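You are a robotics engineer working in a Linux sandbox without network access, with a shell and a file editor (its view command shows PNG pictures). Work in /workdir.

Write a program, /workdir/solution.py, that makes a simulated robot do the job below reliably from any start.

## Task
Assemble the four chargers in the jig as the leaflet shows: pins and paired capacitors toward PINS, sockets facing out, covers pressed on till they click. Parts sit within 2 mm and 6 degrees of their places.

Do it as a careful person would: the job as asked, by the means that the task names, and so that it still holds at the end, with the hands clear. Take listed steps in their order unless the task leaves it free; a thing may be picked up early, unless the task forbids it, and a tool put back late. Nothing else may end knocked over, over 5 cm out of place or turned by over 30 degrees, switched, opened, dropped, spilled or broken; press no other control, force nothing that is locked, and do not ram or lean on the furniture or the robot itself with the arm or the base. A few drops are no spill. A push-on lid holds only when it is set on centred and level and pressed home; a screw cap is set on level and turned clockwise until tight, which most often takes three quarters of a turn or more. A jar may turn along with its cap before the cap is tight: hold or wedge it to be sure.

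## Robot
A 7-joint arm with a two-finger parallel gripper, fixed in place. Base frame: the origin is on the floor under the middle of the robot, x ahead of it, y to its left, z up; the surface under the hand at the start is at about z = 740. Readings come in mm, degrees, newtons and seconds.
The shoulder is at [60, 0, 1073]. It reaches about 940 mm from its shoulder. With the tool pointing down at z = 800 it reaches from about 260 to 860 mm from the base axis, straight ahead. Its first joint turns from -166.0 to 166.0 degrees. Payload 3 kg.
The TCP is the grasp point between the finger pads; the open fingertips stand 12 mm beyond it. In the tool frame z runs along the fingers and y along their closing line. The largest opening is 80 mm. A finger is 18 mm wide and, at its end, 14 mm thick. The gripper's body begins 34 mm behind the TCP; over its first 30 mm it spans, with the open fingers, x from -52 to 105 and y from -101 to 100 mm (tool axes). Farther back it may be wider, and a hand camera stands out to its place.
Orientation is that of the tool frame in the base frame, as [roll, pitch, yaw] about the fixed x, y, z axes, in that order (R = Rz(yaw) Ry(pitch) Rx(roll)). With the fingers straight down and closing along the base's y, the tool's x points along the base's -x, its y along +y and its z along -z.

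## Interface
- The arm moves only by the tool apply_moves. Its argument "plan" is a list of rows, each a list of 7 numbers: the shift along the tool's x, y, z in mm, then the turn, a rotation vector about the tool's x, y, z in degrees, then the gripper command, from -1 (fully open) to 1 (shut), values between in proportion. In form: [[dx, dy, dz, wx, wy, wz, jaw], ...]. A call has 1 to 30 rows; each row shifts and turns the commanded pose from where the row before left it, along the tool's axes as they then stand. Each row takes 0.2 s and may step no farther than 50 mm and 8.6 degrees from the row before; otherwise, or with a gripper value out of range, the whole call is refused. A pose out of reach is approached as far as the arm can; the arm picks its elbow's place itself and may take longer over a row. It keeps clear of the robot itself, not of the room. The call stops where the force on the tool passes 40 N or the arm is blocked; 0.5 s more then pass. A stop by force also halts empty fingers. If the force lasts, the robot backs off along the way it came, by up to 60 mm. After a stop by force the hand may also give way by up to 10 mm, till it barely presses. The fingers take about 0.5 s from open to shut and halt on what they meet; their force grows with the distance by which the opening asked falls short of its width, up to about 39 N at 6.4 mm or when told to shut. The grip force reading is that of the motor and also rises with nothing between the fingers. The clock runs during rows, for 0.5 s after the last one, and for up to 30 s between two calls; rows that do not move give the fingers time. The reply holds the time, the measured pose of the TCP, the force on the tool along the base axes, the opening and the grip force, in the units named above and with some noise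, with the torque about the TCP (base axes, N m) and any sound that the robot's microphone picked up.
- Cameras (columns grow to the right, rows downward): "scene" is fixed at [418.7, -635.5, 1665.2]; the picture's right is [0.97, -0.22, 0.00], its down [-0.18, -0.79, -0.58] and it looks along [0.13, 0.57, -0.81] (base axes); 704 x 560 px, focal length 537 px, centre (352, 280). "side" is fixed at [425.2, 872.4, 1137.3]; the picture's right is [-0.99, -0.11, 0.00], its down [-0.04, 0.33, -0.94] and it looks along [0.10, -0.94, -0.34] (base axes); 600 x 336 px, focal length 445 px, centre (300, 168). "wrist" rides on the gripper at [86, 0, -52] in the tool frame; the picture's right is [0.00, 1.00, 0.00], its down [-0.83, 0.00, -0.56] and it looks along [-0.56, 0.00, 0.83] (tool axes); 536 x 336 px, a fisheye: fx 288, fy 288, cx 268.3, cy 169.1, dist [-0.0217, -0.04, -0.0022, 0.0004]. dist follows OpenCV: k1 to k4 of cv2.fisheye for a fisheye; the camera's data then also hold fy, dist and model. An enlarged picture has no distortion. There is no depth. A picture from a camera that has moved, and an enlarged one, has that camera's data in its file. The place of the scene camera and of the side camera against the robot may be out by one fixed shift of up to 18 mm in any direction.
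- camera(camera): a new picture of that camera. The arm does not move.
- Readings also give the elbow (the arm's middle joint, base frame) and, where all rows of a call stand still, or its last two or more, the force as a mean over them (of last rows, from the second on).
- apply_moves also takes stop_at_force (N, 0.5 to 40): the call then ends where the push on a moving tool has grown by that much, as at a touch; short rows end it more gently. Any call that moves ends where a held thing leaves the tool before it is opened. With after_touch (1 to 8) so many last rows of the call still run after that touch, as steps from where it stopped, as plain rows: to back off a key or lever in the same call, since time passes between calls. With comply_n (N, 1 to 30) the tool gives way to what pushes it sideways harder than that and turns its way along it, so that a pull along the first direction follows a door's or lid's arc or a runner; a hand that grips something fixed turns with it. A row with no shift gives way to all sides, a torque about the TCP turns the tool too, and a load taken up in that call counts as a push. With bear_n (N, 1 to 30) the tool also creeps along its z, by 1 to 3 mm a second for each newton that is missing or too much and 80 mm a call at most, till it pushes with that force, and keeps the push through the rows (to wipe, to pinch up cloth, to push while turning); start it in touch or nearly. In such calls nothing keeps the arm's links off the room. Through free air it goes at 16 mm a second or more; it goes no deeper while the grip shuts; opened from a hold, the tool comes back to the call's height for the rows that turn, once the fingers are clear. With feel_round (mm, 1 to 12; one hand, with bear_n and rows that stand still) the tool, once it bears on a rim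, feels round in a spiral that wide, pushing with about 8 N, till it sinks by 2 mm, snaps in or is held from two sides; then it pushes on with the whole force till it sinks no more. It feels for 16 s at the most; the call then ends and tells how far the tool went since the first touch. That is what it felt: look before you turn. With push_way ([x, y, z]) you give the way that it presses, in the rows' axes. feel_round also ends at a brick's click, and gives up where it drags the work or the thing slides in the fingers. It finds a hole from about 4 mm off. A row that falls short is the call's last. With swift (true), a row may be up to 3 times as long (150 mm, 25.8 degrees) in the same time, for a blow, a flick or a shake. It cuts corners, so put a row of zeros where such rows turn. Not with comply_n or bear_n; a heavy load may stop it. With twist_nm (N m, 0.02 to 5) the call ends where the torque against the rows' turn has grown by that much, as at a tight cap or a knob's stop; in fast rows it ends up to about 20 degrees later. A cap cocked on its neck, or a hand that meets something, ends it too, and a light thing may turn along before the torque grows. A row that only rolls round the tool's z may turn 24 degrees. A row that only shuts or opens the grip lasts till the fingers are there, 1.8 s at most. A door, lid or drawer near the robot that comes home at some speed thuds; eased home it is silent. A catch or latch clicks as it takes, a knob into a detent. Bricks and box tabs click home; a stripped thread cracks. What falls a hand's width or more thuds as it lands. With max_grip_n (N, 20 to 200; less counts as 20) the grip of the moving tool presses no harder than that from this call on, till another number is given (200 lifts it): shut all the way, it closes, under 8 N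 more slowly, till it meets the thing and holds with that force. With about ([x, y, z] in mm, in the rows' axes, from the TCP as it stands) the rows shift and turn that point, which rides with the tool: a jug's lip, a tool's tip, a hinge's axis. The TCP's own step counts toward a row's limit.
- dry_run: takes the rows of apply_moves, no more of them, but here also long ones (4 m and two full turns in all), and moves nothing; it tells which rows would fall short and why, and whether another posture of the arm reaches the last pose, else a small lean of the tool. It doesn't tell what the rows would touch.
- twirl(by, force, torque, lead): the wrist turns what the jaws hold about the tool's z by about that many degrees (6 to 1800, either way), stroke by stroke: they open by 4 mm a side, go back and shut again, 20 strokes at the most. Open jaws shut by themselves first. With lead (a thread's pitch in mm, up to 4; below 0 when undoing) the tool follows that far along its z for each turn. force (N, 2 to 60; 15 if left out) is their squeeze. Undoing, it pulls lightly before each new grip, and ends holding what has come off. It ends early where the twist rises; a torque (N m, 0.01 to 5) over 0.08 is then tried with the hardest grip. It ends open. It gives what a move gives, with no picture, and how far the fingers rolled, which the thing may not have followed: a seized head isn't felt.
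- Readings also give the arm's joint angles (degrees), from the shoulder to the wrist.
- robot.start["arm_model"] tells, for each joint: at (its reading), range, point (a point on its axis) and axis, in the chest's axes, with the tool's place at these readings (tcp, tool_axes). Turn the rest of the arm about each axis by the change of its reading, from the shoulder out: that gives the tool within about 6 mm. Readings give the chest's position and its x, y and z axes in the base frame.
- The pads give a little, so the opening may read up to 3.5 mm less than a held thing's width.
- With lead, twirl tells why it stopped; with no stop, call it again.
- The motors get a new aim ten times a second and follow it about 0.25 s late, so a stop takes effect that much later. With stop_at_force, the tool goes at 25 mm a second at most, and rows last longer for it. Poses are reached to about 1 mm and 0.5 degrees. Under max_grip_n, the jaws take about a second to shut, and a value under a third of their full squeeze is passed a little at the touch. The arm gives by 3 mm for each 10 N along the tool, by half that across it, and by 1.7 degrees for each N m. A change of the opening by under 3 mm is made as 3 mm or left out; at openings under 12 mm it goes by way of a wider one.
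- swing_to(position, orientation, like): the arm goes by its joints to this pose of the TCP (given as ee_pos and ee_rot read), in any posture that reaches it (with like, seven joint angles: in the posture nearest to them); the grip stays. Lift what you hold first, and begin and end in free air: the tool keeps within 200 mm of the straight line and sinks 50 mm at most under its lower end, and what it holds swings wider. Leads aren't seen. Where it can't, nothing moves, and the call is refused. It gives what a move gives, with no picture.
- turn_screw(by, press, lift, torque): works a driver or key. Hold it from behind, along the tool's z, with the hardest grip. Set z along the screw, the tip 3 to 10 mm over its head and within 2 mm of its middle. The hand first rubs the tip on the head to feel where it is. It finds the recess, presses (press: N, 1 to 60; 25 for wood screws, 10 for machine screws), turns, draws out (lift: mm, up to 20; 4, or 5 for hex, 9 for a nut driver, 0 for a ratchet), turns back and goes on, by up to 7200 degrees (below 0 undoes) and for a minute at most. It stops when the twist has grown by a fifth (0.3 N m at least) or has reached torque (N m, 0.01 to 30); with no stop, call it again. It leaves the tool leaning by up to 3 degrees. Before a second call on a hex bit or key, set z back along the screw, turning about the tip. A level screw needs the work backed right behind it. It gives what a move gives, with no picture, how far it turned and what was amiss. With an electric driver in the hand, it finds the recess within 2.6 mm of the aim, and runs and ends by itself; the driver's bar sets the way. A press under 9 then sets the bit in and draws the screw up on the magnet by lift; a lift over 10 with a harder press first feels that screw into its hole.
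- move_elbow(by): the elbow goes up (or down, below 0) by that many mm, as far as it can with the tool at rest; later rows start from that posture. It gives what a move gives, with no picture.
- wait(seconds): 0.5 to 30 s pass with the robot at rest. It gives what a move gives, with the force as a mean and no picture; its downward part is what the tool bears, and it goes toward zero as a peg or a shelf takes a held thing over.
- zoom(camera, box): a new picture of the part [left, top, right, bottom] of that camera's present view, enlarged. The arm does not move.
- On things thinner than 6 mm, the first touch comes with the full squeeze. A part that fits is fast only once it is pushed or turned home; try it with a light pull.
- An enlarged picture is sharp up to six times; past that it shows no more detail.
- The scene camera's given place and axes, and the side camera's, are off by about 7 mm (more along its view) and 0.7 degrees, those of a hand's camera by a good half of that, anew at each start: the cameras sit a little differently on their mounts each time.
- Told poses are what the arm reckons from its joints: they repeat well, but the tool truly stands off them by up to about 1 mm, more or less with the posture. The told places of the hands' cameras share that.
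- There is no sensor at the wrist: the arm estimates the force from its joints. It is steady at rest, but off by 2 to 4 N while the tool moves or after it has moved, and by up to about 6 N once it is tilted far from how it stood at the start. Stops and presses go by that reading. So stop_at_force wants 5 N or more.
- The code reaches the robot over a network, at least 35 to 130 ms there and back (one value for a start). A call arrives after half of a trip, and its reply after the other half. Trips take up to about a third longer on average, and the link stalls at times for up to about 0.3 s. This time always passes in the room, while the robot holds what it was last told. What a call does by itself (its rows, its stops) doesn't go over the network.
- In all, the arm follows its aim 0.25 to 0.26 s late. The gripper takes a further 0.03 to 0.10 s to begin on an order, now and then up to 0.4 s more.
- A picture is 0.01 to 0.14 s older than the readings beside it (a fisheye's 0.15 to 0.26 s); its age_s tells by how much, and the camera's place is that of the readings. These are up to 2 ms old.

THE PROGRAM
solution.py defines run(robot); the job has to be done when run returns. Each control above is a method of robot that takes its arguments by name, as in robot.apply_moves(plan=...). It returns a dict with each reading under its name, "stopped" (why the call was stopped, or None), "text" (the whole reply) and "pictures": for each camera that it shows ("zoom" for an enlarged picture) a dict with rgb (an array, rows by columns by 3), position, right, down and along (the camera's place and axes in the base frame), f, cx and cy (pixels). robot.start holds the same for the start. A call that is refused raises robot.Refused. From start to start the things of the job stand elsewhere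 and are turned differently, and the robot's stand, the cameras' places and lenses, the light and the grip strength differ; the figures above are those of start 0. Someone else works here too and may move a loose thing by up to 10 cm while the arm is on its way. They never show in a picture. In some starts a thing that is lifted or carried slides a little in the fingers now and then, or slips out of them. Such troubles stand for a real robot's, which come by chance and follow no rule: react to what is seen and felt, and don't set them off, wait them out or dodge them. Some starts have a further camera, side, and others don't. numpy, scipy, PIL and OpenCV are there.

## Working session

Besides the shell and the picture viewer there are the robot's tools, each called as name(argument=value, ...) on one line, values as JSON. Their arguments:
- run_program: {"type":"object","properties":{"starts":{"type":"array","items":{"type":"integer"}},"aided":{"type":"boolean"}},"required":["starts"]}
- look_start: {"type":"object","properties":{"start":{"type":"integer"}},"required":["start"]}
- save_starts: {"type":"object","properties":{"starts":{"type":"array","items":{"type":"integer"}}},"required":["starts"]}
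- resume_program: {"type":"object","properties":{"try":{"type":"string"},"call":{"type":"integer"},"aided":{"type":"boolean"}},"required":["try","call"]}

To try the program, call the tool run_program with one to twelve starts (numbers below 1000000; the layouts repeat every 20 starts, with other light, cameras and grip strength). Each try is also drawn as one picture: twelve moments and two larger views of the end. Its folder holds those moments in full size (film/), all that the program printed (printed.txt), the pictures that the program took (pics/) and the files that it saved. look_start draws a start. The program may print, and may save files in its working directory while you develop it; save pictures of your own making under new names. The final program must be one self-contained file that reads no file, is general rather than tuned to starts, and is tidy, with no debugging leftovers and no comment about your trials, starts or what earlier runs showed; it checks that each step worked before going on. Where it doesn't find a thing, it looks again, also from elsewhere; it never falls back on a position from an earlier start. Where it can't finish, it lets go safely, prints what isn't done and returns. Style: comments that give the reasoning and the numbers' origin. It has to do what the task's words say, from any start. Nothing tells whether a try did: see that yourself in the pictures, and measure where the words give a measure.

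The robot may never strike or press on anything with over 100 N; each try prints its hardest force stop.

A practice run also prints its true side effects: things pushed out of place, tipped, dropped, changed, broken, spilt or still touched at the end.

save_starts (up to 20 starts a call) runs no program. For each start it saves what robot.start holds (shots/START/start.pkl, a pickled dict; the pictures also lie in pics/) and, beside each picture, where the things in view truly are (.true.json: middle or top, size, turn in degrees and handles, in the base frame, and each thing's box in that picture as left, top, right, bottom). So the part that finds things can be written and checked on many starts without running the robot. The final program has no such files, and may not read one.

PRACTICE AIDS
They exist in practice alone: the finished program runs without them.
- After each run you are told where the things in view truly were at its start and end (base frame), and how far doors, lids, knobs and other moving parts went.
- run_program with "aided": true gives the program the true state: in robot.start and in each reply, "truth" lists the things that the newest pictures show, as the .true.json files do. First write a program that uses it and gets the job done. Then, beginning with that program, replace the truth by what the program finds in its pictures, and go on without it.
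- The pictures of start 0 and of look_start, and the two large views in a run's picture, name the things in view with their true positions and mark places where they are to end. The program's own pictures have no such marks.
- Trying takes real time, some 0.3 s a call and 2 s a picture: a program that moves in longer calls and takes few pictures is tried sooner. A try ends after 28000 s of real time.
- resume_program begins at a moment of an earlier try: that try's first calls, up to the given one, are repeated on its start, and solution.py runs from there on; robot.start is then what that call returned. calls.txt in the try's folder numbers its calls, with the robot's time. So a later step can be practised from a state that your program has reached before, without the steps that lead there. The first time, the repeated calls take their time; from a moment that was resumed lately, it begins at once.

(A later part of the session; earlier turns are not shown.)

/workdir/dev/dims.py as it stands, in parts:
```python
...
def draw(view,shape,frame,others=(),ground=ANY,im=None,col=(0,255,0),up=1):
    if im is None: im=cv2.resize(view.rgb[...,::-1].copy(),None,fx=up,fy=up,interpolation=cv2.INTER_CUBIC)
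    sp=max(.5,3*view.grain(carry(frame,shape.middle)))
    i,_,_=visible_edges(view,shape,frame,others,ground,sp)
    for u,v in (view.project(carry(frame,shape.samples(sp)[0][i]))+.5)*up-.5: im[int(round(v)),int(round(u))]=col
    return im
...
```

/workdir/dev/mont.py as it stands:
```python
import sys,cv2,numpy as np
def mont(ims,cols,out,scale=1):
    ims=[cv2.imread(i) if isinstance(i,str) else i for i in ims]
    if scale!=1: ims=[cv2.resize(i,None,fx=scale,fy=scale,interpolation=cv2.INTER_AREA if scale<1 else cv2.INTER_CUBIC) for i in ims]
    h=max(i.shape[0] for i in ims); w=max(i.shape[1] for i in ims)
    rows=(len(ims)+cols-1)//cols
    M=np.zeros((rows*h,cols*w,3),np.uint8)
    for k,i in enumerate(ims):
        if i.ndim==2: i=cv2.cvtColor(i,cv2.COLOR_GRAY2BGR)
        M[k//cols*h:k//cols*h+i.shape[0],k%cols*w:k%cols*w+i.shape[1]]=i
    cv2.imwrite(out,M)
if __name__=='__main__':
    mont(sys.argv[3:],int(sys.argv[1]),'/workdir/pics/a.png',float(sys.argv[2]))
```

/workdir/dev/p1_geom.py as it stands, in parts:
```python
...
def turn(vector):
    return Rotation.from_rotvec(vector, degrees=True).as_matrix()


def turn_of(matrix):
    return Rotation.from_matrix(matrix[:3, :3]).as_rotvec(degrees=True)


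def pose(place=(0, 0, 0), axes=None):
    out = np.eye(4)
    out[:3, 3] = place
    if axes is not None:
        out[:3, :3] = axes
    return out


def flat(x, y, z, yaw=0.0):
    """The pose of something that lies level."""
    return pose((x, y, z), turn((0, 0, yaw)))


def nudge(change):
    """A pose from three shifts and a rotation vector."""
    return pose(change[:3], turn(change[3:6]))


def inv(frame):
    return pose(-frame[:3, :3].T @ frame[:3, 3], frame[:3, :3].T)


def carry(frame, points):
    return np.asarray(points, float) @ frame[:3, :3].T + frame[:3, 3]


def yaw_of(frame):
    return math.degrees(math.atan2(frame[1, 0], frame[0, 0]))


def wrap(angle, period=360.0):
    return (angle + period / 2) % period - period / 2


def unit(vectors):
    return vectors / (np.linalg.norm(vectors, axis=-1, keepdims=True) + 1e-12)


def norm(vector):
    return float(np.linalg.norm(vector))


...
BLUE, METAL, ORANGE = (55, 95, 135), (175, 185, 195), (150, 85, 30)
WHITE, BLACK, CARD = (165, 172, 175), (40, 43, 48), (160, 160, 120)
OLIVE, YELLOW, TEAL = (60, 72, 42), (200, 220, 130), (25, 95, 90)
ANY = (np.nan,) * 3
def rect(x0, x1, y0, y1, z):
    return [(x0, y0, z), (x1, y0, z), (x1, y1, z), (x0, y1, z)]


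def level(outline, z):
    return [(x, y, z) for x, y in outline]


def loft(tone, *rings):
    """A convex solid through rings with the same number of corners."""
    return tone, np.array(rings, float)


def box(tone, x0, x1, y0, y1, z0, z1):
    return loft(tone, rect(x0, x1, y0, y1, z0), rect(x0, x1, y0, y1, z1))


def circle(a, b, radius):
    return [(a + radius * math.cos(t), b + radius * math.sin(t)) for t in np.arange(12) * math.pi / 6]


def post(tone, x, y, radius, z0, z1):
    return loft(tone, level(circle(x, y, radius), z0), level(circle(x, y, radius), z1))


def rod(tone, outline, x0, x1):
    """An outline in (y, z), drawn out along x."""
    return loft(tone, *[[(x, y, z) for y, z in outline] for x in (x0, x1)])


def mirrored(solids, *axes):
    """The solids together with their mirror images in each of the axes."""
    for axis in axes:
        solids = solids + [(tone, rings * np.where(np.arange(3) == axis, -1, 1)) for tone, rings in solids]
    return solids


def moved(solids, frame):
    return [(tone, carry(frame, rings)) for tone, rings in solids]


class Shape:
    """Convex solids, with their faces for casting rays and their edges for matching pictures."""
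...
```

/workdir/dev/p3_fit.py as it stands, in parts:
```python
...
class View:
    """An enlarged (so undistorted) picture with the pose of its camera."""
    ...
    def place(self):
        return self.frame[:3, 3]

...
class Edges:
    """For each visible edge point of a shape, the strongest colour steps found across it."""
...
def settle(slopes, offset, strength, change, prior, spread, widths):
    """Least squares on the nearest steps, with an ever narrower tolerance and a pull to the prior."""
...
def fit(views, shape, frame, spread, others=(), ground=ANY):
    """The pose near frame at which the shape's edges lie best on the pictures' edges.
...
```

View /workdir/pics/a.png

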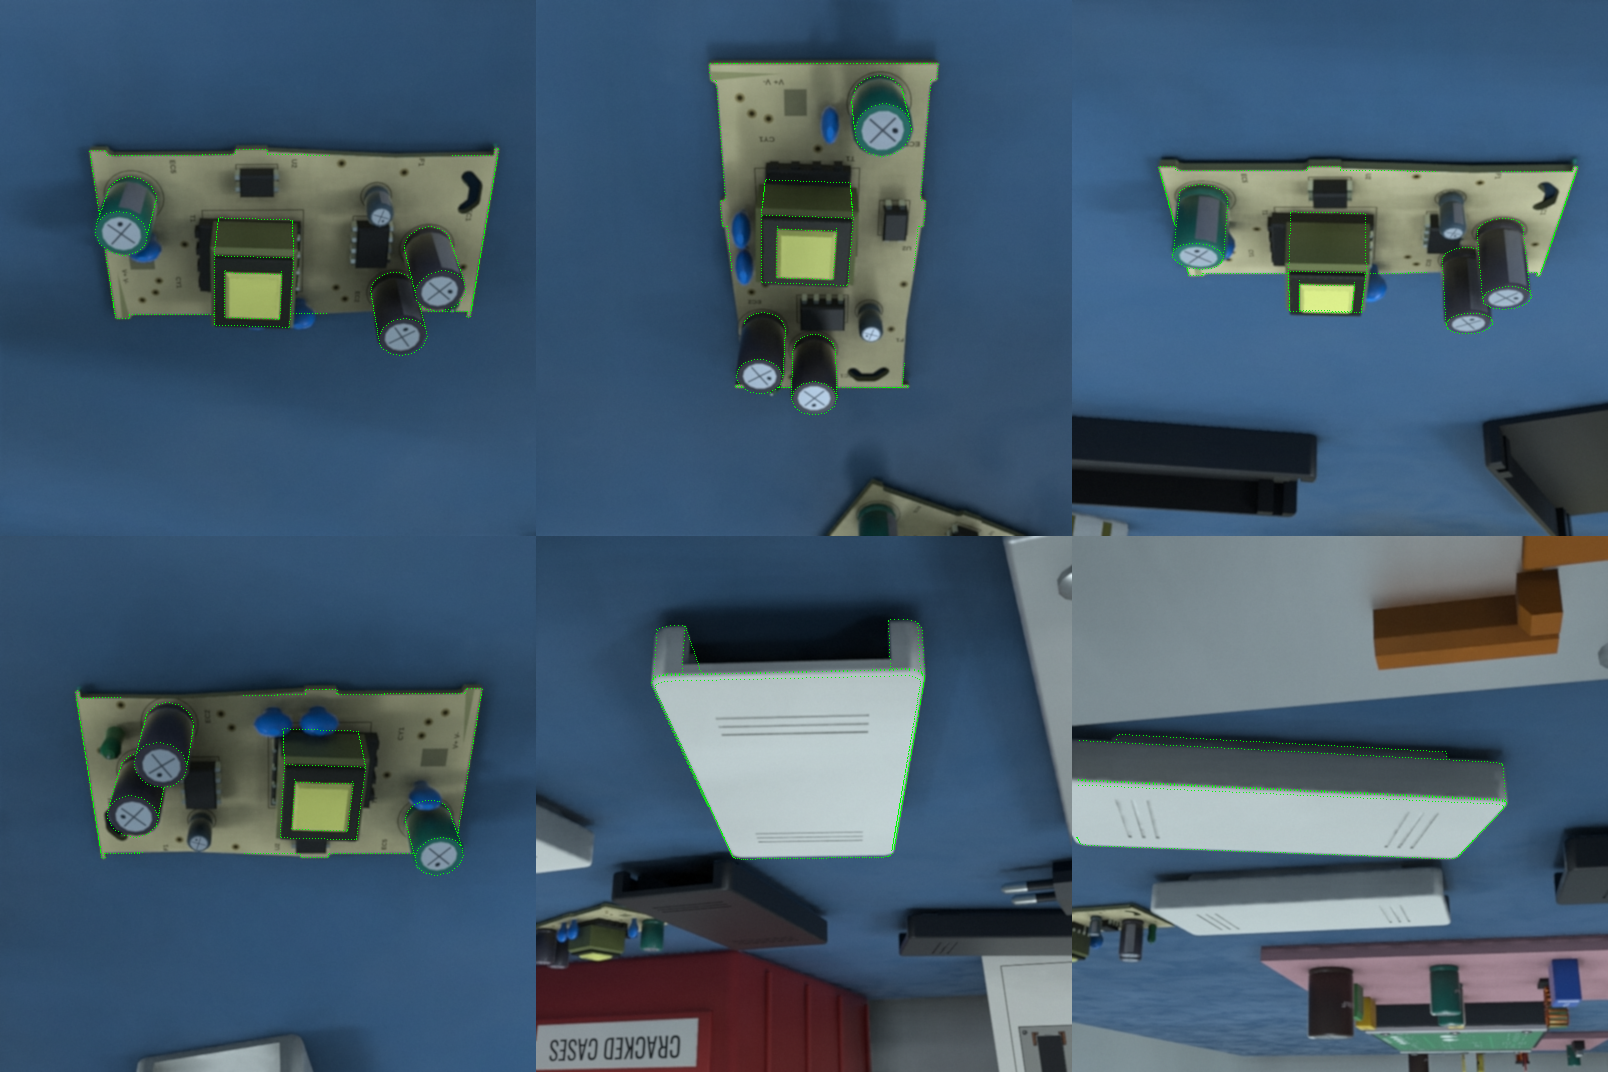

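```bash
cd /workdir/dev; cat > t_stats.py <<'E'
from dims import *
import glob
def truth(i):
    T={}
    for f in glob.glob(f'/workdir/shots/{i}/pics/*.true.json'):
        for t in json.load(open(f))['things']: T[(t['name'],tuple(t['centre']))]=t
    return list(T.values())
def stretch(p,z):
    d=p-207*z-np.array([60,0,1073]); a=d@z; b=math.sqrt(max(0,d@d-a*a)); return math.hypot(a,b-88)
if __name__=='__main__':
  for i in range(20):
    T=truth(i); out=[]
    pts=[]
    for t in T:
        w,l=t['size'][:2]; s=np.linspace(-.5,.5,25)
        o=np.r_[np.c_[s*w,s*0+l/2],np.c_[s*w,s*0-l/2],np.c_[s*0+w/2,s*l],np.c_[s*0-w/2,s*l]]
        pts.append(carry(flat(*t['centre'],t['yaw']),np.c_[o,o[:,0]*0])[:,:2])
    gap=min(np.linalg.norm(a[:,None]-b[None],axis=2).min() for a,b in itertools.combinations(pts,2))
    for t in T:
        F=flat(*t['centre'],t['yaw']+90); off={'fla':-8,'rou':-18.5,'cha':-8}.get(t['name'][:3],0)
        p=carry(F,[off,0,0]); p[2]=764 if 'shell' not in t['name'] else 755
        az=math.degrees(math.atan2(p[1],p[0]-60)); rel=wrap(t['yaw']+90-az,180)
        def need(h):
            for l in range(0,60):
                z=np.array([math.sin(math.radians(l))*math.cos(math.radians(h)),math.sin(math.radians(l))*math.sin(math.radians(h)),-math.cos(math.radians(l))])
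                if stretch(p,z)<=708: return l
            return 99
        if need(az)>0: out.append(f"{t['name'][:9]} rel{rel:.0f} rad{need(az)} std{need(az+rel)} alt{need(az+wrap(rel+90,180))}")
    print(i,'gap %.0f'%gap,out)
E
python3 t_stats.py
```

```text
0 gap 24 ['white soc rel-38 rad4 std5 alt6', 'charger b rel-35 rad9 std11 alt16']
1 gap 21 ['round pin rel-47 rad2 std3 alt3']
2 gap 23 ['charger b rel22 rad17 std18 alt99']
3 gap 17 ['flat pin  rel-19 rad15 std16 alt99', 'charger b rel-18 rad7 std8 alt99']
4 gap 23 ['flat pin  rel21 rad5 std6 alt16', 'charger b rel31 rad6 std7 alt11', 'black soc rel11 rad4 std4 alt99', 'charger b rel-51 rad43 std99 alt99']
5 gap 28 ['round pin rel79 rad23 std99 alt23']
6 gap 16 ['round pin rel-75 rad1 std4 alt2', 'charger b rel-55 rad7 std12 alt8']
7 gap 17 ['flat pin  rel-16 rad5 std5 alt20', 'charger b rel4 rad2 std2 alt99', 'black soc rel-25 rad29 std33 alt99', 'charger b rel27 rad9 std10 alt24']
8 gap 27 ['round pin rel-45 rad18 std27 alt28', 'charger b rel50 rad4 std5 alt4', 'black soc rel-45 rad14 std21 alt21']
9 gap 17 ['black soc rel68 rad19 std99 alt21', 'charger b rel76 rad4 std27 alt4']
10 gap 23 ['black soc rel-24 rad28 std32 alt99']
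11 gap 24 ['black low rel77 rad1 std3 alt1']
12 gap 17 ['flat pin  rel38 rad31 std46 alt99']
13 gap 19 []
14 gap 26 ['white low rel-39 rad32 std50 alt99', 'round pin rel79 rad13 std99 alt13', 'black low rel-24 rad9 std9 alt25', 'charger b rel16 rad2 std2 alt6', 'round pin rel35 rad6 std7 alt10']
15 gap 24 ['white soc rel22 rad9 std10 alt36', 'charger b rel47 rad24 std46 alt38']
16 gap 18 ['flat pin  rel66 rad3 std6 alt3', 'black low rel82 rad5 std99 alt5', 'charger b rel9 rad2 std2 alt12']
17 gap 19 ['flat pin  rel-86 rad1 std1 alt1', 'charger b rel42 rad11 std15 alt17']
18 gap 25 ['white soc rel-84 rad3 std99 alt3', 'flat pin  rel84 rad11 std99 alt11', 'charger b rel15 rad12 std13 alt99']
19 gap 20 ['flat pin  rel-25 rad14 std16 alt99', 'white soc rel7 rad24 std24 alt99', 'charger b rel-58 rad14 std32 alt17', 'round pin rel-12 rad1 std1 alt2']
```

```bash
cd /workdir/dev; cat > p2_models.py <<'E'
# ---------------------------------------------------------------------------
# The parts, the jig and the hand. All sizes were measured in close pictures of the parts.
# A part's frame stands under it, with x toward PINS once it is in its place.
# ---------------------------------------------------------------------------

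PLATE = 10.0                                # the jig plate's thickness
NESTS = (108.0, 36.0, -36.0, -108.0)        # y of nests 1 to 4, on a 72 mm pitch
FLOOR, RIM = 2.6, 14.0                      # heights of a shell's floor and of its walls
SLOT = 45.6                                 # the slots for a block's tabs, from a shell's middle
LIP = 4.0                                   # how far a cover's lips reach into the shell
FINGERTIP = 12.0                            # beyond the TCP


def wall_outline(inner):
    """A side wall of a shell or cover from above; the outer corners have a 3 mm radius."""
    return [(-51.9, inner), (51.9, inner), (51.1, 22.1), (49, 22.95), (-49, 22.95), (-51.1, 22.1)]


def shell_solids(tone):
    wall = loft(tone, level(wall_outline(20.4), 0.6), level(wall_outline(20.4), RIM))
    ribs = [box(tone, 38.7, 43.87, 17.35, 20.5, 1, RIM), box(tone, 47.33, 52, 17.35, 20.5, 1, RIM)]
    return mirrored([wall] + mirrored(ribs, 0), 1) + [box(tone, -52, 52, -20.4, 20.4, 0.2, FLOOR)]


def cover_solids(tone):
    def top(inset, z):
        quarter = np.array([(52 - inset, 20), (51.1 - 0.7 * inset, 22.1 - 0.7 * inset), (49, 22.95 - inset)])
        half = np.vstack([quarter, quarter[::-1] * (-1, 1)])
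        return level(np.vstack([half, -half]), z)

    side = [loft(tone, level(wall_outline(20.4), LIP), level(wall_outline(20.4), 12)),
            box(tone, -38, 38, 18.6, 20.2, 0, 12)] + mirrored([box(tone, 47.3, 52, 17.3, 20.5, LIP, 12)], 0)
    return mirrored(side, 1) + [loft(tone, top(0, 11.4), top(0, 13.3), top(0.7, 14))]


def block_solids(tone):
    """What pin and socket blocks share: a body with a tab at each end, bevelled below."""
    body = loft(tone, rect(-6.1, 6.1, -16.2, 16.2, 0), rect(-6.4, 6.4, -17, 17, 1), rect(-6.4, 6.4, -17, 17, 18),
                rect(-6.2, 6.2, -16.4, 16.4, 18.7))
    tabs = loft(tone, rect(-0.8, 0.8, -19.2, 19.2, 0), rect(-1.53, 1.53, -20.08, 20.08, 1),
                rect(-1.53, 1.53, -20.08, 20.08, 11.35))
    return [body, tabs]


def flat_pin_solids():
    return block_solids(WHITE) + mirrored([box(ANY, 6, 22.2, 5.6, 7.1, 6.9, 13)], 1)


def round_pin_solids():
    plug = rod(BLACK, [(-17.7, 7), (-12.5, 0.1), (12.5, 0.1), (17.7, 7), (12.5, 14), (-12.5, 14)], 6.3, 24.4)
    pin = [rod(BLACK, circle(9.5, 7, 1.9), 24, 34), rod(ANY, circle(9.5, 7, 2), 34, 42.5)]
    return block_solids(BLACK) + [plug] + mirrored(pin, 1)


TRANSFORMER = flat(-7.85, -3.2, 0, -2.4)    # on the board


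def board_solids():
    taper = [(-11, -18.95), (-3, -18.95), (19, -18.4), (38, -18.4), (38, 18.4), (19, 18.4), (-3, 18.95), (-11, 18.95)]
    card = [loft(CARD, level(taper, 1.6), level(taper, 2.9)), box(CARD, -38, -11, -18.95, 18.95, 1.6, 2.9)]
    ears = [box(CARD, x0, x1, -20, 20, 1.6, 2.9) for x0, x1 in ((-38, -35), (-11, -5), (37.3, 38))]
    transformer = [box(BLACK, -10, 9, -8, 8, 2.9, 5.6), box(OLIVE, -7.6, 7.6, -8.9, 8.9, 5.6, 14.4),
                   box(BLACK, -7.3, 7.3, -8.1, 8.1, 14, 16.3), box(YELLOW, -5.3, 5.3, -5.3, 5.3, 16, 17.4)]
    cans = [post(BLACK, 27.05, -1.76, 4.75, 2.9, 18.2), post(BLACK, 21.0, -12.76, 4.75, 2.9, 18.2),
            post(TEAL, -31.3, 9.77, 4.75, 2.9, 15.8)]
    return card + ears + moved(transformer, TRANSFORMER) + cans


def jig_solids():
    """The jig, from the plate's top under the middle of the row of nests."""
    bar = rod(ORANGE, [(23.5, 0), (29, 0), (29, 6.8), (25, 6.8), (23.5, 4.8)], 32.05, 57.9)
    end = loft(ORANGE, rect(52.5, 57.9, 18.5, 26, 0), rect(52.5, 57.9, 18.5, 26, 4.8), rect(54, 57.9, 18.5, 26, 6.8))
    nest = mirrored([bar, end], 0, 1) + [box(ORANGE, 53.1, 68.85, -14.85, 14.85, 0, 2.1)]
    return [s for y in NESTS for s in moved(nest, flat(0, y, 0))] + [box(METAL, -69.5, 81.5, -159.3, 159.3, -PLATE, 0)]


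def fingers(width, spare=0.0):
    """The two fingers at this opening, in the tool frame; above its tip a finger slants outward."""
    y, x = width / 2 - spare, 9 + spare
    tip = box(ANY, -x, x, y, y + 14 + 2 * spare, -9 - spare, FINGERTIP + spare)
    shank = loft(ANY, rect(-x - 2, x + 2, y + 12, y + 28 + 2 * spare, -36), rect(-x, x, y + 6, y + 15 + 2 * spare, -7))
    return Shape(mirrored([tip, shank], 1))


class Kind:
    """A kind of part: its shape, its seat in a shell's frame, and how it is held for fitting."""

    def __init__(self, name, role, solids, seat, hold, tips, width, either_way=False):
        self.name, self.role, self.shape = name, role, Shape(solids)
        self.seat, self.hold, self.tips, self.width, self.either_way = seat, hold, tips, width, either_way

    def grip(self, side):
        """The tool's pose on the part, with the camera looking along +x (side 0) or -x (side 180)."""
        return self.hold @ hand_pose((0, 0, self.tips + FINGERTIP), side)


def hand_pose(place, heading, tilt=0.0, roll=0.0):
    """The tool pointing down, its camera looking toward heading; tilt > 0 steepens the camera's view."""
    return pose(place, turn((0, 0, heading)) @ np.diag([-1.0, 1, -1]) @ turn((0, tilt, 0)) @ turn((roll, 0, 0)))


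# Boards and blocks end up between the shell's walls, so they are held by what stays above the rim:
# 14 - 2.6 = 11.4 mm over their feet, and 0.5 mm to spare.
ABOVE_RIM = RIM - FLOOR + 0.5
MIDDLE = np.eye(4)
SHELLS = {c: Kind(c + " shell", "shell", shell_solids(t), MIDDLE, MIDDLE, 3.0, 46, True)
          for c, t in (("white", WHITE), ("black", BLACK))}
COVERS = {c: Kind(c + " cover", "cover", cover_solids(t), flat(0, 0, RIM - LIP), MIDDLE, LIP + 1.5, 46, True)
          for c, t in (("white", WHITE), ("black", BLACK))}
SOCKETS = {c: Kind(c + " socket block", "socket", block_solids(t), flat(-SLOT, 0, FLOOR), MIDDLE, ABOVE_RIM, 34)
           for c, t in (("white", WHITE), ("black", BLACK))}
PINS = {c: Kind(n + " pin block", "pins", s, flat(SLOT, 0, FLOOR), MIDDLE, ABOVE_RIM, 34)
        for c, n, s in (("white", "flat", flat_pin_solids()), ("black", "round", round_pin_solids()))}
BOARD = Kind("board", "board", board_solids(), flat(0, 0, FLOOR), TRANSFORMER, ABOVE_RIM, 17.5)
BOARDS = {"white": BOARD, "black": BOARD}
JIG = Shape(jig_solids())

# The leaflet: white chargers with flat pins in nests 1 and 2, black ones with round pins in 3 and 4;
# steps 2 to 6 put in all shells, then all boards, pin blocks, socket blocks and covers.
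COLOURS = ("white", "white", "black", "black")
STEPS = (SHELLS, BOARDS, PINS, SOCKETS, COVERS)


E
cat > p4_arm.py <<'E'
# ---------------------------------------------------------------------------
# The arm
# ---------------------------------------------------------------------------

class Trouble(Exception):
    """A step went wrong."""


def told_pose(reply):
    return pose(reply["ee_pos"], Rotation.from_euler("xyz", reply["ee_rot"], degrees=True).as_matrix())


def raised(frame, by):
    return flat(0, 0, by) @ frame


class Arm:
    """Moves the tool through poses in the base frame, and takes pictures with its camera."""

    def __init__(self, robot):
        self.robot = robot
        self.reply = robot.start
        self.tool = told_pose(self.reply)       # as measured
        self.aim = self.tool                    # as commanded
        self.opening = 80.0
        self.lens = robot.start["pictures"]["wrist"]
        axes = np.column_stack([self.lens[k] for k in ("right", "down", "along")])
        self.eye = inv(self.tool) @ pose(self.lens["position"], axes)
        self.mount = np.eye(4)                  # the camera's true pose against its told one
        self.shoulder = np.add(robot.start["chest position"], robot.start["arm_model"]["point"][1])
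        self.sounds = []

    @property
    def width(self):
        return self.reply["width"]

    def bearing(self, place):
        return math.degrees(math.atan2(place[1] - self.shoulder[1], place[0] - self.shoulder[0]))

    def split(self, frame):
        """A tool pose as place, lean (a level rotation vector) and heading.

        The last joint lets the heading run from 119 degrees right of the arm's bearing to 209 left
        of it. Counting it within that range makes every turn go the way that the joint allows.
        """
        axis = np.cross((0, 0, -1), frame[:3, 2])
        lean = unit(axis) * math.degrees(math.atan2(norm(axis), -frame[2, 2]))
        heading = yaw_of(turn(-lean) @ frame[:3, :3]) + 180
        middle = self.bearing(frame[:3, 3]) + 45
        return np.r_[frame[:3, 3], lean, middle + wrap(heading - middle)]

    def path(self, start, end, step):
        a, b = self.split(start), self.split(end)
        count = max(1, math.ceil(max(norm(b[:3] - a[:3]) / step, norm(b[3:] - a[3:] * 1) / 7.5)))
        between = [a + (b - a) * k / count for k in range(1, count + 1)]
        return [pose(v[:3], turn(v[3:6]) @ hand_pose(v[:3], v[6])[:3, :3]) for v in between]

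    def note(self, reply):
        self.reply, self.tool = reply, told_pose(reply)
        self.sounds += [line for line in reply["text"].splitlines() if line.startswith(("sound", "heard"))]

    def move(self, *targets, step=40.0, opening=None, rest=0, **options):
        """Goes through the targets and stays for rest rows. Tells whether it got there unstopped."""
        if opening is not None:
            self.opening = opening
        poses = [self.aim]
        for target in targets:
            poses += self.path(poses[-1], target, step)
        poses += [poses[-1]] * rest
        steps = [inv(a) @ b for a, b in zip(poses, poses[1:])]
        rows = [[float(v) for v in (*s[:3, 3], *turn_of(s), 1 - self.opening / 40)] for s in steps]
        for first in range(0, len(rows), 30):
            self.note(self.robot.apply_moves(plan=rows[first:first + 30], **options))
            self.aim = poses[min(first + 30, len(rows))]
            if self.reply["stopped"] or "out of reach" in self.reply["text"]:
                self.aim = self.tool
                return False
        return True

    def set_opening(self, opening):
        self.move(opening=opening, rest=3)

    def fisheye(self, points):
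        """Where points fall in the hand camera's plain picture."""
        local = carry(inv(self.tool @ self.eye @ self.mount), points)
        angle = np.arctan2(np.linalg.norm(local[:, :2], axis=1), local[:, 2])
        bent = angle * (1 + sum(k * angle ** (2 * n + 2) for n, k in enumerate(self.lens["dist"])))
        return (self.lens["cx"], self.lens["cy"]) + unit(local[:, :2]) * bent[:, None] * self.lens["f"]

    def look(self, points):
        """An enlarged picture of the part of the hand camera's view that holds these points."""
        pixels = self.fisheye(np.asarray(points, float))
        size = np.array(self.lens["rgb"].shape[1::-1])
        low = np.clip(pixels.min(0), 0, size - 60)
        high = np.clip(pixels.max(0), low + 60, size)
        reply = self.robot.zoom(camera="wrist", box=[int(v) for v in (*low, *high)])
        return View(reply["pictures"]["zoom"], self.mount)

    def own_fingers(self):
        """The fingers as something that hides edges."""
        return fingers(self.width, 2.0), self.tool


def box_round(shape, frame, margin):
    low, high = shape.low - (margin, margin, 0), shape.high + (margin, margin, 0)
    return carry(frame, list(itertools.product(*zip(low, high))))


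E
cat > p5_calib.py <<'E'
def calibrate(views, fingers_seen, jig):
    """Finds the jig's pose and the camera's seat on its mount from views of the jig from all round."""
    mount = inv(views[0].told) @ views[0].frame
    for reach in (6.0, 4.0, 2.0, 1.2, 1.2):
        found = [Edges(view, JIG, jig, [hand], BLUE, reach) for view, hand in zip(views, fingers_seen)]
        # Unknowns: the jig, the mount, and a small shift per view for the arm's own error.
        slopes = [np.hstack([e.slopes(jig), -e.slopes(e.view.frame)]
                            + [e.slopes(jig)[:, [0, 1, 5]] * (e is other) for other in found]) for e in found]
        spread = np.r_[5, 5, 5, 0.01, 0.01, 2, 4, 4, 4, 0.5, 0.5, 0.5, np.tile((0.1, 0.1, 0.04), len(views))]
        prior = np.zeros(len(spread))
        prior[6:12] = -np.r_[mount[:3, 3], turn_of(mount)]
        change = settle(np.concatenate(slopes), np.concatenate([e.offset for e in found]),
                        np.concatenate([e.strength for e in found]), np.zeros(len(spread)), prior, spread,
                        np.geomspace(reach / 2, reach / 5, 6))
        jig, mount = jig @ nudge(change[:6]), mount @ nudge(change[6:12])
        for view in views:
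            view.frame = view.told @ mount
    return jig, mount


E
cat > build.sh <<'E'
#!/bin/bash
# usage: build.sh parts... ; concatenates into solution.py
cd /workdir/dev; cat "$@" > ../solution.py
E
chmod +x build.sh
cat > x1.py <<'E'
import pickle,sys
sys.path.insert(0,'/workdir/dev')
from dims import draw
N=[0]
def show(tag,view,*bodies,others=()):
    im=None
    for k,(sh,fr) in enumerate(bodies):
        im=draw(view,sh,fr,[b for j,b in enumerate(bodies) if j!=k]+list(others),im=im,col=[(0,255,0),(0,0,255),(255,0,255)][k%3])
    N[0]+=1; cv2.imwrite(f'd{N[0]:03d}_{tag}.png',im[::-1,::-1])
def f6(F): return np.r_[F[:3,3],turn_of(F)].round(2).tolist()
def run(robot):
    np.set_printoptions(suppress=True,precision=2)
    a=Arm(robot); truth=robot.start['truth']
    jig=flat(600,-69,750,0); views=[]; hands=[]
    for h,t in ((0,25),(-80,0),(0,-10),(90,0),(180,0)):
        T=hand_pose((0,0,0),h,t); T[:3,3]=jig[:3,3]-(T@a.eye)[:3,3]-(T@a.eye)[:3,2]*200
        a.move(T,rest=2); views.append(a.look(carry(jig,[(x,y,0) for x in(-70,80) for y in (-80,80)]))); hands.append(a.own_fingers())
    jig,a.mount=calibrate(views,hands,jig); print('jig',f6(jig),'mount',f6(a.mount))
    a.move(hand_pose(jig[:3,3]+(0,0,40),0),opening=0)
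    a.move(hand_pose(jig[:3,3]+(0,0,18),0),rest=2); print(a.tool[:3,3],a.reply['force'],a.width)
    for k in range(5):
        a.move(raised(a.aim,-2),step=1,rest=2); print(a.aim[2,3].round(1),a.tool[:3,3],a.reply['force'])
    print(a.reply['text'])
    a.move(raised(a.aim,60))
    table=jig[2,3]-PLATE
    placed=[]
    def do(kind,guess,side,nest):
        print('==',kind.name)
        guess=guess.copy(); guess[2,3]=table
        G=guess@kind.grip(side); up=G.copy(); up[2,3]=table+75
        a.move(up,opening=kind.width+16,rest=2)
        v=a.look(box_round(kind.shape,guess,10))
        P,s=fit([v],kind.shape,guess,(2,2,1,.01,.01,2),[a.own_fingers()],BLUE); print('part',f6(P),s); show('part',v,(kind.shape,P),others=[a.own_fingers()])
        G=P@kind.grip(side)
        a.move(raised(G,12),G,step=10,rest=1); print('at grip',f6(inv(G)@a.tool),a.reply['force'])
        a.set_opening(0); print('gripped',a.width,a.reply['finger_force'],a.reply['force'],f6(inv(G)@a.tool))
        held=inv(kind.grip(side))
        shell=placed[0][1] if placed else jig@flat(0,NESTS[nest],0)
        T=shell@kind.seat@kind.grip(side)
        depth={'shell':6.8,'cover':4+7,'board':RIM-FLOOR-1.6}.get(kind.role,RIM-FLOOR)
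        u1=G.copy(); u1[2,3]=table+75; u2=T.copy(); u2[2,3]=table+75
        a.move(u1,u2,raised(T,depth+5),step=30,rest=2); print('hover',a.width,a.reply['force'])
        v=a.look(np.r_[box_round(kind.shape,a.tool@held,6),box_round(kind.shape,shell@kind.seat,10)])
        oth=[a.own_fingers(),(JIG,jig)]+placed
        H,s=fit([v],kind.shape,a.tool@held,(1,.5,1,.5,1.5,1),oth); print('held',f6(inv(a.tool@held)@H),s)
        held=inv(a.tool)@H
        J,s=fit([v],JIG,jig,(1,1,1,.01,.01,.3),[a.own_fingers(),(kind.shape,H)]+placed,BLUE); print('jig',f6(inv(jig)@J),s)
        if placed:
            S,s=fit([v],placed[0][0],J@inv(jig)@shell,(.5,.5,.2,.01,.01,.4),[a.own_fingers(),(kind.shape,H),(JIG,J)]+placed[1:]); print('shell',f6(inv(J@flat(0,NESTS[nest],0))@S),s)
            placed[0]=(placed[0][0],jig@inv(J)@S)
            show('hover',v,(kind.shape,H),(JIG,J),(placed[0][0],S),others=[a.own_fingers()]+placed[1:])
        else:
            S=J@flat(0,NESTS[nest],0); show('hover',v,(kind.shape,H),(JIG,J),others=[a.own_fingers()])
        T=S@kind.seat@inv(held)
        a.move(raised(T,depth+3),rest=1); print('  above',f6(inv(T)@a.tool),a.reply['force'])
        z=depth+3
        for z in (depth-2.5,depth-5,-1.5) if kind.role!='cover' else (6,3,1,-1,-3,-5,-7,-9):
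            ok=a.move(raised(T,z),step=1.5,rest=2); print('  z',round(z,1),f6(inv(T)@a.tool),a.reply['force'],a.reply['wrist_torque'],a.width,a.reply['stopped'],[l for l in a.reply['text'].split('\n') if 'click' in l or 'sound' in l])
            if not ok or (a.tool[2,3]-a.aim[2,3]>3 and kind.role!='cover'): break
        v=a.look(box_round(kind.shape,S@kind.seat,12)); show('in',v,(kind.shape,S@kind.seat),others=[a.own_fingers()]+placed)
        a.move(raised(a.tool,-.3)); a.set_opening(kind.width+7)
        a.move(raised(a.aim,45),step=15,rest=2)
        v=a.look(box_round(kind.shape,S@kind.seat,12))
        Q,s=fit([v],kind.shape,S@kind.seat,(1,1,1,1,1,1),[a.own_fingers(),(JIG,J)]+placed); print('after',f6(inv(S@kind.seat)@Q),s)
        show('after',v,(kind.shape,Q),others=[a.own_fingers(),(JIG,J)]+placed)
        placed.append((kind.shape,jig@inv(J)@Q))
    do(SHELLS['white'],flat(453,61,0,-14),0,0)
    do(BOARD,flat(599,222,0,106),0,0)
    do(PINS['white'],flat(683,130,0,186),180,0)
    do(SOCKETS['black'],flat(400,-214,0,-41+180),180,0)
    do(COVERS['white'],flat(597,-283,0,-17.5),0,0)
E
./build.sh p1_geom.py p2_models.py p3_fit.py p4_arm.py p5_calib.py x1.py
```

```text
(no output)
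```

run_program(starts=[0], aided=true)

```text
start 0: the program ran to its end; ended at 157 s after 96 calls; force stops 0; side effects: none; picture: runs/008_start0/film.png
truly, at the start (base frame, mm): white lower shell middle [453.0, 61.0, 747.0], turned -104.0 degrees; charger board middle [600.0, 221.0, 749.0], turned 16.0 degrees; flat pin block middle [676.0, 129.0, 749.0], turned 96.0 degrees; white socket block middle [840.0, 176.0, 749.0], turned -115.0 degrees; white lower shell middle [467.0, 188.0, 747.0], turned -60.0 degrees; charger board middle [469.0, -426.0, 749.0], turned -84.0 degrees; flat pin block middle [829.0, -106.0, 749.0], turned 112.0 degrees; white socket block middle [837.0, 57.0, 749.0], turned 65.0 degrees; black lower shell middle [724.0, 338.0, 747.0], turned -51.0 degrees; charger board middle [534.0, 313.0, 749.0], turned 79.0 degrees; round pin block middle [755.0, 22.0, 749.0], turned -56.0 degrees; black socket block middle [807.0, -158.0, 749.0], turned 168.0 degrees; black lower shell middle [749.0, 193.0, 747.0], turned 4.0 degrees; charger board middle [751.0, -445.0, 749.0], turned -157.0 degrees; round pin block middle [737.0, -231.0, 749.0], turned -176.0 degrees; black socket block middle [400.0, -214.0, 749.0], turned -131.0 degrees
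truly, at the end (base frame, mm): white lower shell middle [600.0, 38.0, 757.0], turned -90.0 degrees; charger board middle [606.0, 38.0, 767.0], turned -91.0 degrees; flat pin block middle [668.0, 34.0, 762.0], turned -64.0 degrees; white socket block middle [840.0, 176.0, 749.0], turned -115.0 degrees; white lower shell middle [467.0, 188.0, 747.0], turned -60.0 degrees; charger board middle [469.0, -426.0, 749.0], turned -84.0 degrees; flat pin block middle [829.0, -106.0, 749.0], turned 112.0 degrees; white socket block middle [837.0, 57.0, 749.0], turned 65.0 degrees; black lower shell middle [724.0, 338.0, 747.0], turned -51.0 degrees; charger board middle [534.0, 313.0, 749.0], turned 79.0 degrees; round pin block middle [755.0, 22.0, 749.0], turned -56.0 degrees; black socket block middle [807.0, -158.0, 749.0], turned 168.0 degrees; black lower shell middle [749.0, 193.0, 747.0], turned 4.0 degrees; charger board middle [751.0, -445.0, 749.0], turned -157.0 degrees; round pin block middle [737.0, -231.0, 749.0], turned -176.0 degrees; black socket block middle [555.0, 37.0, 762.0], turned 90.0 degrees
54, 0.06, -0.17, 0.06, 0.04, 0.01] 0.6289400100189512
  above [0.22, 0.75, -14.61, -0.09, 0.1, 0.07] [0.5, 0.0, 0.2]
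  z 8.9 [1.23, 0.76, -13.82, -0.39, 0.1, 0.18] [-2.0, 0.3, 11.1] [-0.11, 0.21, 0.14] 33.1 None []
after [-0.24, -0.59, -0.0, 0.34, 0.03, 0.18] 0.21646720804694008
== black socket block
part [399.93, -213.73, 740.03, 0.0, -0.0, 139.39] 0.7610185813744773
at grip [-0.07, -0.29, -0.17, -0.1, -0.2, 0.29] [-0.3, 1.2, 0.5]
gripped 33.1 39.7 [-0.4, 1.4, 0.6] [-0.07, -0.29, -0.17, -0.1, -0.2, 0.29]
hover 33.1 [-0.2, 0.6, -0.3]
held [-0.06, -0.02, 0.35, -0.0, -0.9, -0.04] 0.8074087217492074
jig [0.45, 0.42, -0.05, -0.0, 0.0, -0.12] 0.8586661063370503
shell [0.44, -0.18, -0.24, 0.06, 0.04, -0.01] 0.6585989082390308
  above [-0.48, 0.79, -14.05, -0.05, 0.03, -0.14] [-0.8, 0.7, 0.0]
  z 8.9 [-0.2, 0.79, -8.96, -0.05, 0.13, -0.14] [-0.5, 0.3, -0.3] [0.15, -0.1, 0.16] 33.1 None []
  z 6.4 [-0.36, 0.8, -6.15, -0.05, 0.13, -0.14] [0.2, 0.6, 1.0] [0.12, 0.0, 0.18] 33.1 None []
  z -1.5 [-0.26, 0.2, -0.45, -0.05, 0.23, -0.14] [-2.0, 0.8, 5.3] [0.0, -0.1, 0.1] 33.1 None []
after [-0.41, -0.63, -0.01, 0.09, -0.34, 0.01] 0.6593581639449091
== white cover
part [596.58, -282.82, 739.44, -0.0, 0.0, -17.37] 0.6647350229808785
at grip [0.19, -0.67, -1.26, -0.1, -0.0, -0.07] [-0.2, 0.1, 1.0]
gripped 45.1 38.4 [0.2, 0.4, 0.9] [0.1, -0.64, -1.06, -0.1, -0.0, -0.07]
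hover 45.1 [0.5, 1.4, -1.0]
held [-0.4, -0.69, -0.7, -0.25, 0.19, 0.0] 0.6698021241148545
jig [0.5, 0.03, 0.65, -0.0, -0.0, 0.1] 0.8936254231200731
shell [0.31, -0.16, -0.22, 0.06, 0.04, 0.01] 0.6537934772234659
  above [-0.06, -0.44, -14.0, 0.0, -0.04, 0.15] [-0.1, 1.6, -1.3]
  z 6 [-0.15, -0.36, -9.09, 0.1, -0.44, 0.15] [0.1, 0.9, 3.5] [-0.08, -0.11, 0.19] 45.1 None []
  z 3 [-1.35, -0.17, -8.59, 0.3, -0.74, 0.15] [-1.6, 1.6, 9.7] [-0.28, -0.29, 0.16] 45.1 None []
  z 1 [-1.54, -0.48, -8.29, 0.3, -1.04, 0.05] [-1.1, 2.0, 13.4] [-0.28, -0.38, 0.17] 45.1 None []
  z -1 [-2.14, -0.49, -7.69, 0.4, -1.14, 0.05] [-2.1, 1.8, 16.2] [-0.32, -0.38, 0.16] 45.1 None []
  z -3 [-2.34, -0.59, -7.49, 0.4, -1.24, 0.05] [-1.6, 1.6, 20.1] [-0.36, -0.34, 0.14] 45.1 None []
  z -5 [-2.74, -0.49, -7.29, 0.5, -1.24, 0.15] [-2.8, 1.8, 24.5] [-0.4, -0.3, 0.12] 45.1 None []
  z -7 [-3.34, -0.6, -6.99, 0.5, -1.24, 0.15] [-3.0, 1.7, 26.7] [-0.42, -0.26, 0.13] 45.1 None []
  z -9 [-3.74, -0.5, -6.79, 0.6, -1.34, 0.16] [-2.8, 1.3, 30.6] [-0.47, -0.24, 0.12] 45.1 None []
after [-0.07, -0.13, 0.71, 0.03, 0.08, -1.62] 0.46589132342484535
```

```bash
cd /workdir; head -62 runs/008_start0/printed.txt | cut -c1-160; python3 dev/mont.py 4 0.85 runs/008_start0/d00[2678].png runs/008_start0/d01[0148].png
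```

```text
jig [599.57, -69.35, 749.79, -0.01, -0.02, 0.35] mount [-2.93, 1.52, -0.39, -0.07, -0.21, -0.06]
[599.4 -70.3 767.8] [-0.4, 0.2, 0.7] 0.0
765.8 [599.1 -70.4 765.3] [0.4, 0.2, 1.0]
763.8 [599.4 -70.2 764.2] [0.1, -0.3, 0.9]
761.8 [599.1 -70.  762.2] [-0.7, 0.1, 2.3]
759.8 [599.1 -70.  762.2] [-2.9, 0.6, 8.2]
757.8 [599.1 -70.  762.1] [-4.9, 0.9, 12.9]
time: 31.6
ee_pos: [599.1, -70.0, 762.1]
ee_rot: [-180.0, 0.0, -179.9]
force: [-4.9, 0.9, 12.9]
mean force: [-4.72, 0.87, 12.72]
wrist_torque: [0.08, -0.05, 0.26]
width: 0.0
finger_force: 30.1
joint angles: [-0.8, 32.5, -5.7, 126.1, 8.4, 21.8, -13.4]
elbow: [298.9, -11.0, 1295.0]
joints allow a turn about the tool's z of: [170.0, -240.0]
chest position: [-0.4, -0.1, 1073.0]
chest axes: [[1.0, 0.0, 0.0003], [0.0, 1.0, 0.0], [-0.0003, 0.0, 1.0]]
== white shell
part [451.83, 61.76, 739.88, 0.0, -0.0, -13.54] 0.8375618965832593
at grip [-0.18, -0.02, -0.12, -0.1, 0.1, 0.46] [0.5, 1.0, 2.0]
gripped 45.1 39.6 [0.0, 0.3, 1.5] [-0.16, 0.08, 0.08, 0.0, 0.1, 0.06]
hover 45.1 [0.2, -0.3, 0.7]
held [-0.52, -0.57, -0.25, 0.0, 0.03, 0.13] 0.7731078675448498
jig [0.16, -0.05, 0.03, 0.0, 0.0, 0.02] 0.9246027178566435
  above [-0.27, -0.28, -9.65, 0.08, 0.14, 0.04] [-0.3, -0.6, 1.4]
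  z 4.3 [-0.57, 0.02, -4.45, 0.08, 0.14, 0.04] [0.2, -0.3, 1.3] [0.14, -0.04, 0.17] 45.1 None []
  z 1.8 [-0.27, 0.02, -1.85, 0.08, 0.14, 0.04] [0.5, -0.2, 1.0] [0.11, -0.05, 0.17] 45.1 None []
  z -1.5 [-0.26, 0.02, 0.25, 0.08, 0.14, 0.04] [-1.2, 0.0, 4.5] [0.11, -0.1, 0.15] 45.1 None []
after [0.49, 0.4, 0.06, 0.06, 0.04, -0.07] 0.8147504274939305
== board
part [598.93, 220.94, 739.91, 0.0, -0.0, 106.16] 0.7047081866592189
at grip [0.45, -0.62, 0.01, -0.1, -0.0, 0.36] [-1.1, 0.8, 1.1]
gripped 17.3 39.1 [-0.9, 0.7, 1.3] [0.57, -0.69, -0.19, -0.0, 0.0, 0.36]
hover 17.3 [0.1, 0.1, -0.2]
held [-1.05, 0.1, -0.07, -0.07, 1.63, 0.3] 0.3889954115142494
jig [0.42, 0.19, 0.26, 0.0, 0.0, 0.0] 0.8840919786654564
shell [0.38, 0.23, -0.09, 0.06, 0.04, 0.13] 0.7645387002422762
  above [-0.76, -0.83, -13.19, -0.01, 0.0, -0.02] [-1.7, 0.2, 0.7]
  z 7.3 [-1.9, -0.59, -11.26, 0.19, -0.3, -0.02] [-2.7, 1.1, 8.6] [-0.17, -0.1, 0.07] 17.3 None []
after [1.66, 0.47, 0.48, -0.39, 0.12, -0.18] 0.2034773609133552
== flat pin block
part [682.68, 129.94, 740.09, -0.0, -0.0, -174.18] 0.7996018470848368
at grip [-0.73, -0.92, -0.11, 0.1, -0.0, 0.02] [-0.5, -0.5, -0.3]
gripped 33.1 38.7 [-0.5, -0.4, 0.0] [-0.74, -0.82, -0.11, 0.1, -0.0, 0.02]
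hover 33.1 [-0.5, 0.1, 0.0]
held [0.02, -0.14, 0.73, 0.06, -0.58, 0.14] 0.6076018115366424
jig [0.57, -0.06, -0.16, -0.0, 0.0, -0.05] 0.8192761588430101
shell [0.54, 0.06, -0.17, 0.06, 0.04, 0.01] 0.6289400100189512
  above [0.22, 0.75, -14.61, -0.09, 0.1, 0.07] [0.5, 0.0, 0.2]
  z 8.9 [1.23, 0.76, -13.82, -0.39, 0.1, 0.18] [-2.0, 0.3, 11.1] [-0.11, 0.21, 0.14] 33.1 None []
after [-0.24, -0.59, -0.0, 0.34, 0.03, 0.18] 0.21646720804694008
== black socket block
part [399.93, -213.73, 740.03, 0.0, -0.0, 139.39] 0.7610185813744773
at grip [-0.07, -0.29, -0.17, -0.1, -0.2, 0.29] [-0.3, 1.2, 0.5]
gripped 33.1 39.7 [-0.4, 1.4, 0.6] [-0.07, -0.29, -0.17, -0.1, -0.2, 0.29]
hover 33.1 [-0.2, 0.6, -0.3]
held [-0.06, -0.02, 0.35, -0.0, -0.9, -0.04] 0.8074087217492074
jig [0.45, 0.42, -0.05, -0.0, 0.0, -0.12] 0.8586661063370503
shell [0.44, -0.18, -0.24, 0.06, 0.04, -0.01] 0.6585989082390308[ WARN:0@0.011] global loadsave.cpp:275 findDecoder imread_('runs/008_start0/d00[2678].png'): can't open/read file: check file path/integrity
[ WARN:0@0.011] global loadsave.cpp:275 findDecoder imread_('runs/008_start0/d01[0148].png'): can't open/read file: check file path/integrity
Traceback (most recent call last):
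  File "/workdir/dev/mont.py", line 13, in <module>
    mont(sys.argv[3:],int(sys.argv[1]),'/workdir/pics/a.png',float(sys.argv[2]))
    ~~~~^^^^^^^^^^^^^^^^^^^^^^^^^^^^^^^^^^^^^^^^^^^^^^^^^^^^^^^^^^^^^^^^^^^^^^^^
  File "/workdir/dev/mont.py", line 4, in mont
    if scale!=1: ims=[cv2.resize(i,None,fx=scale,fy=scale,interpolation=cv2.INTER_AREA if scale<1 else cv2.INTER_CUBIC) for i in ims]
                      ~~~~~~~~~~^^^^^^^^^^^^^^^^^^^^^^^^^^^^^^^^^^^^^^^^^^^^^^^^^^^^^^^^^^^^^^^^^^^^^^^^^^^^^^^^^^^^^^^
cv2.error: OpenCV(4.12.0) /io/opencv/modules/imgproc/src/resize.cpp:4208: error: (-215:Assertion failed) !ssize.empty() in function 'resize'
```

View /workdir/pics/a.png

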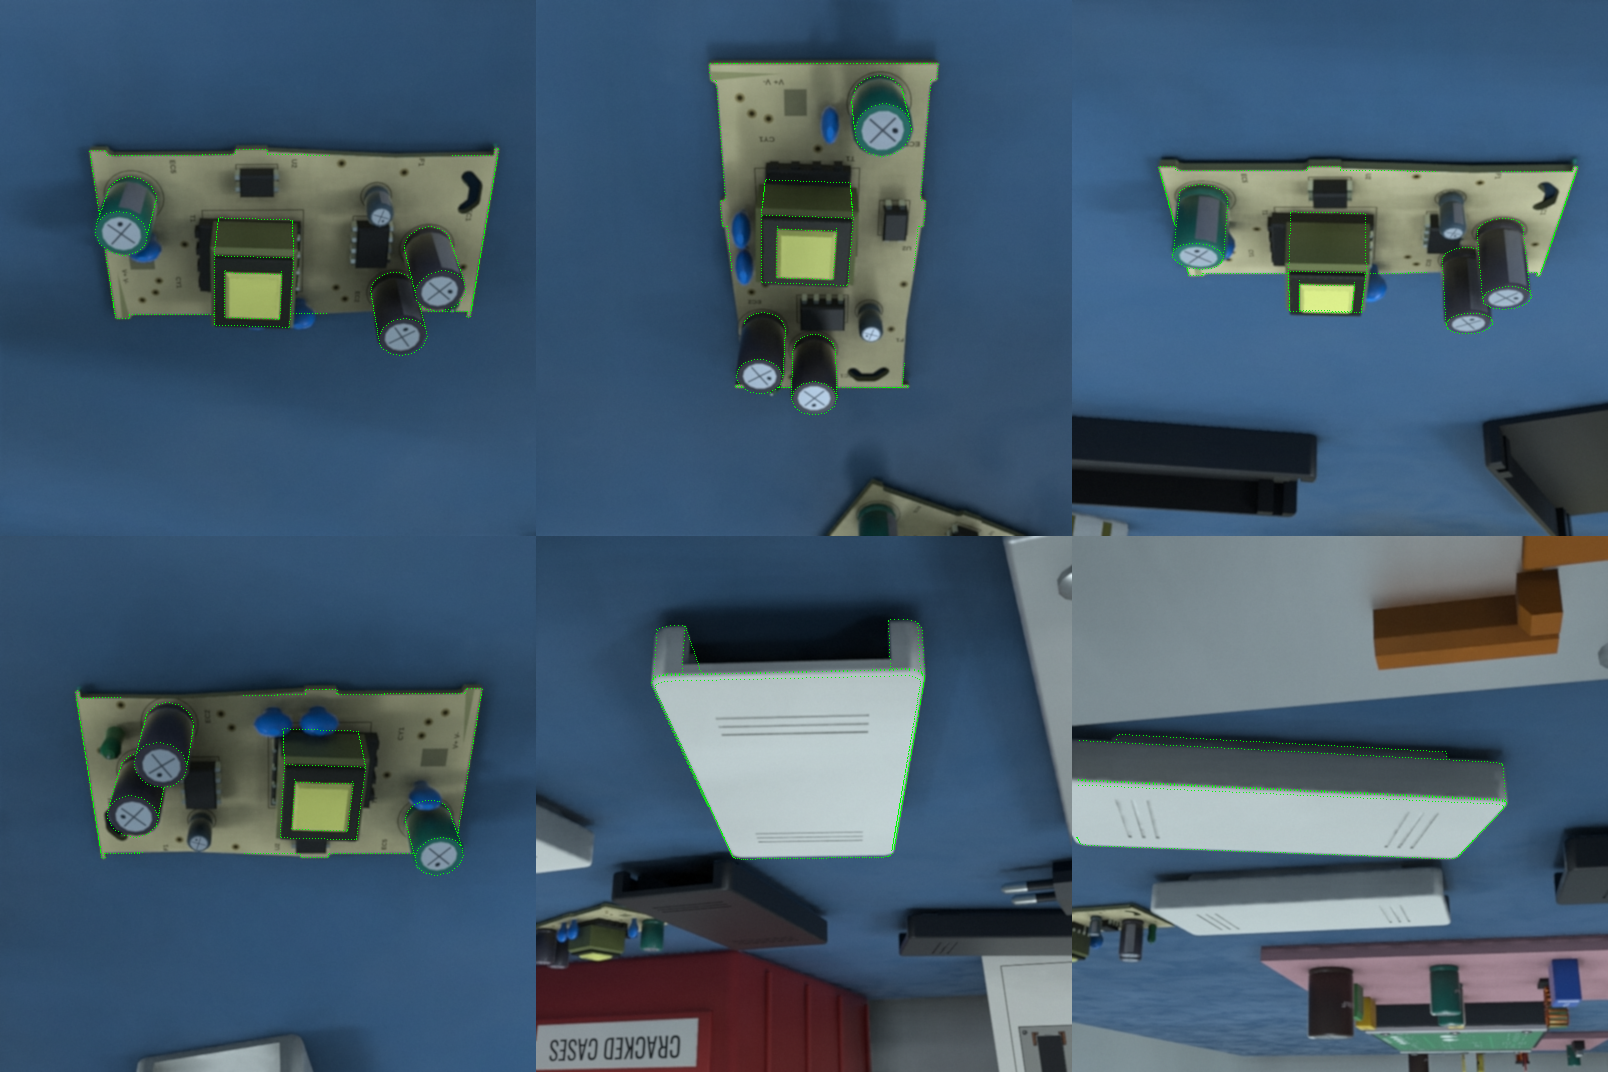

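```bash
cd /workdir; python3 dev/mont.py 3 0.9 runs/008_start0/d00[2678]_*.png runs/008_start0/d01[04]_*.png
```

```text
(no output)
```

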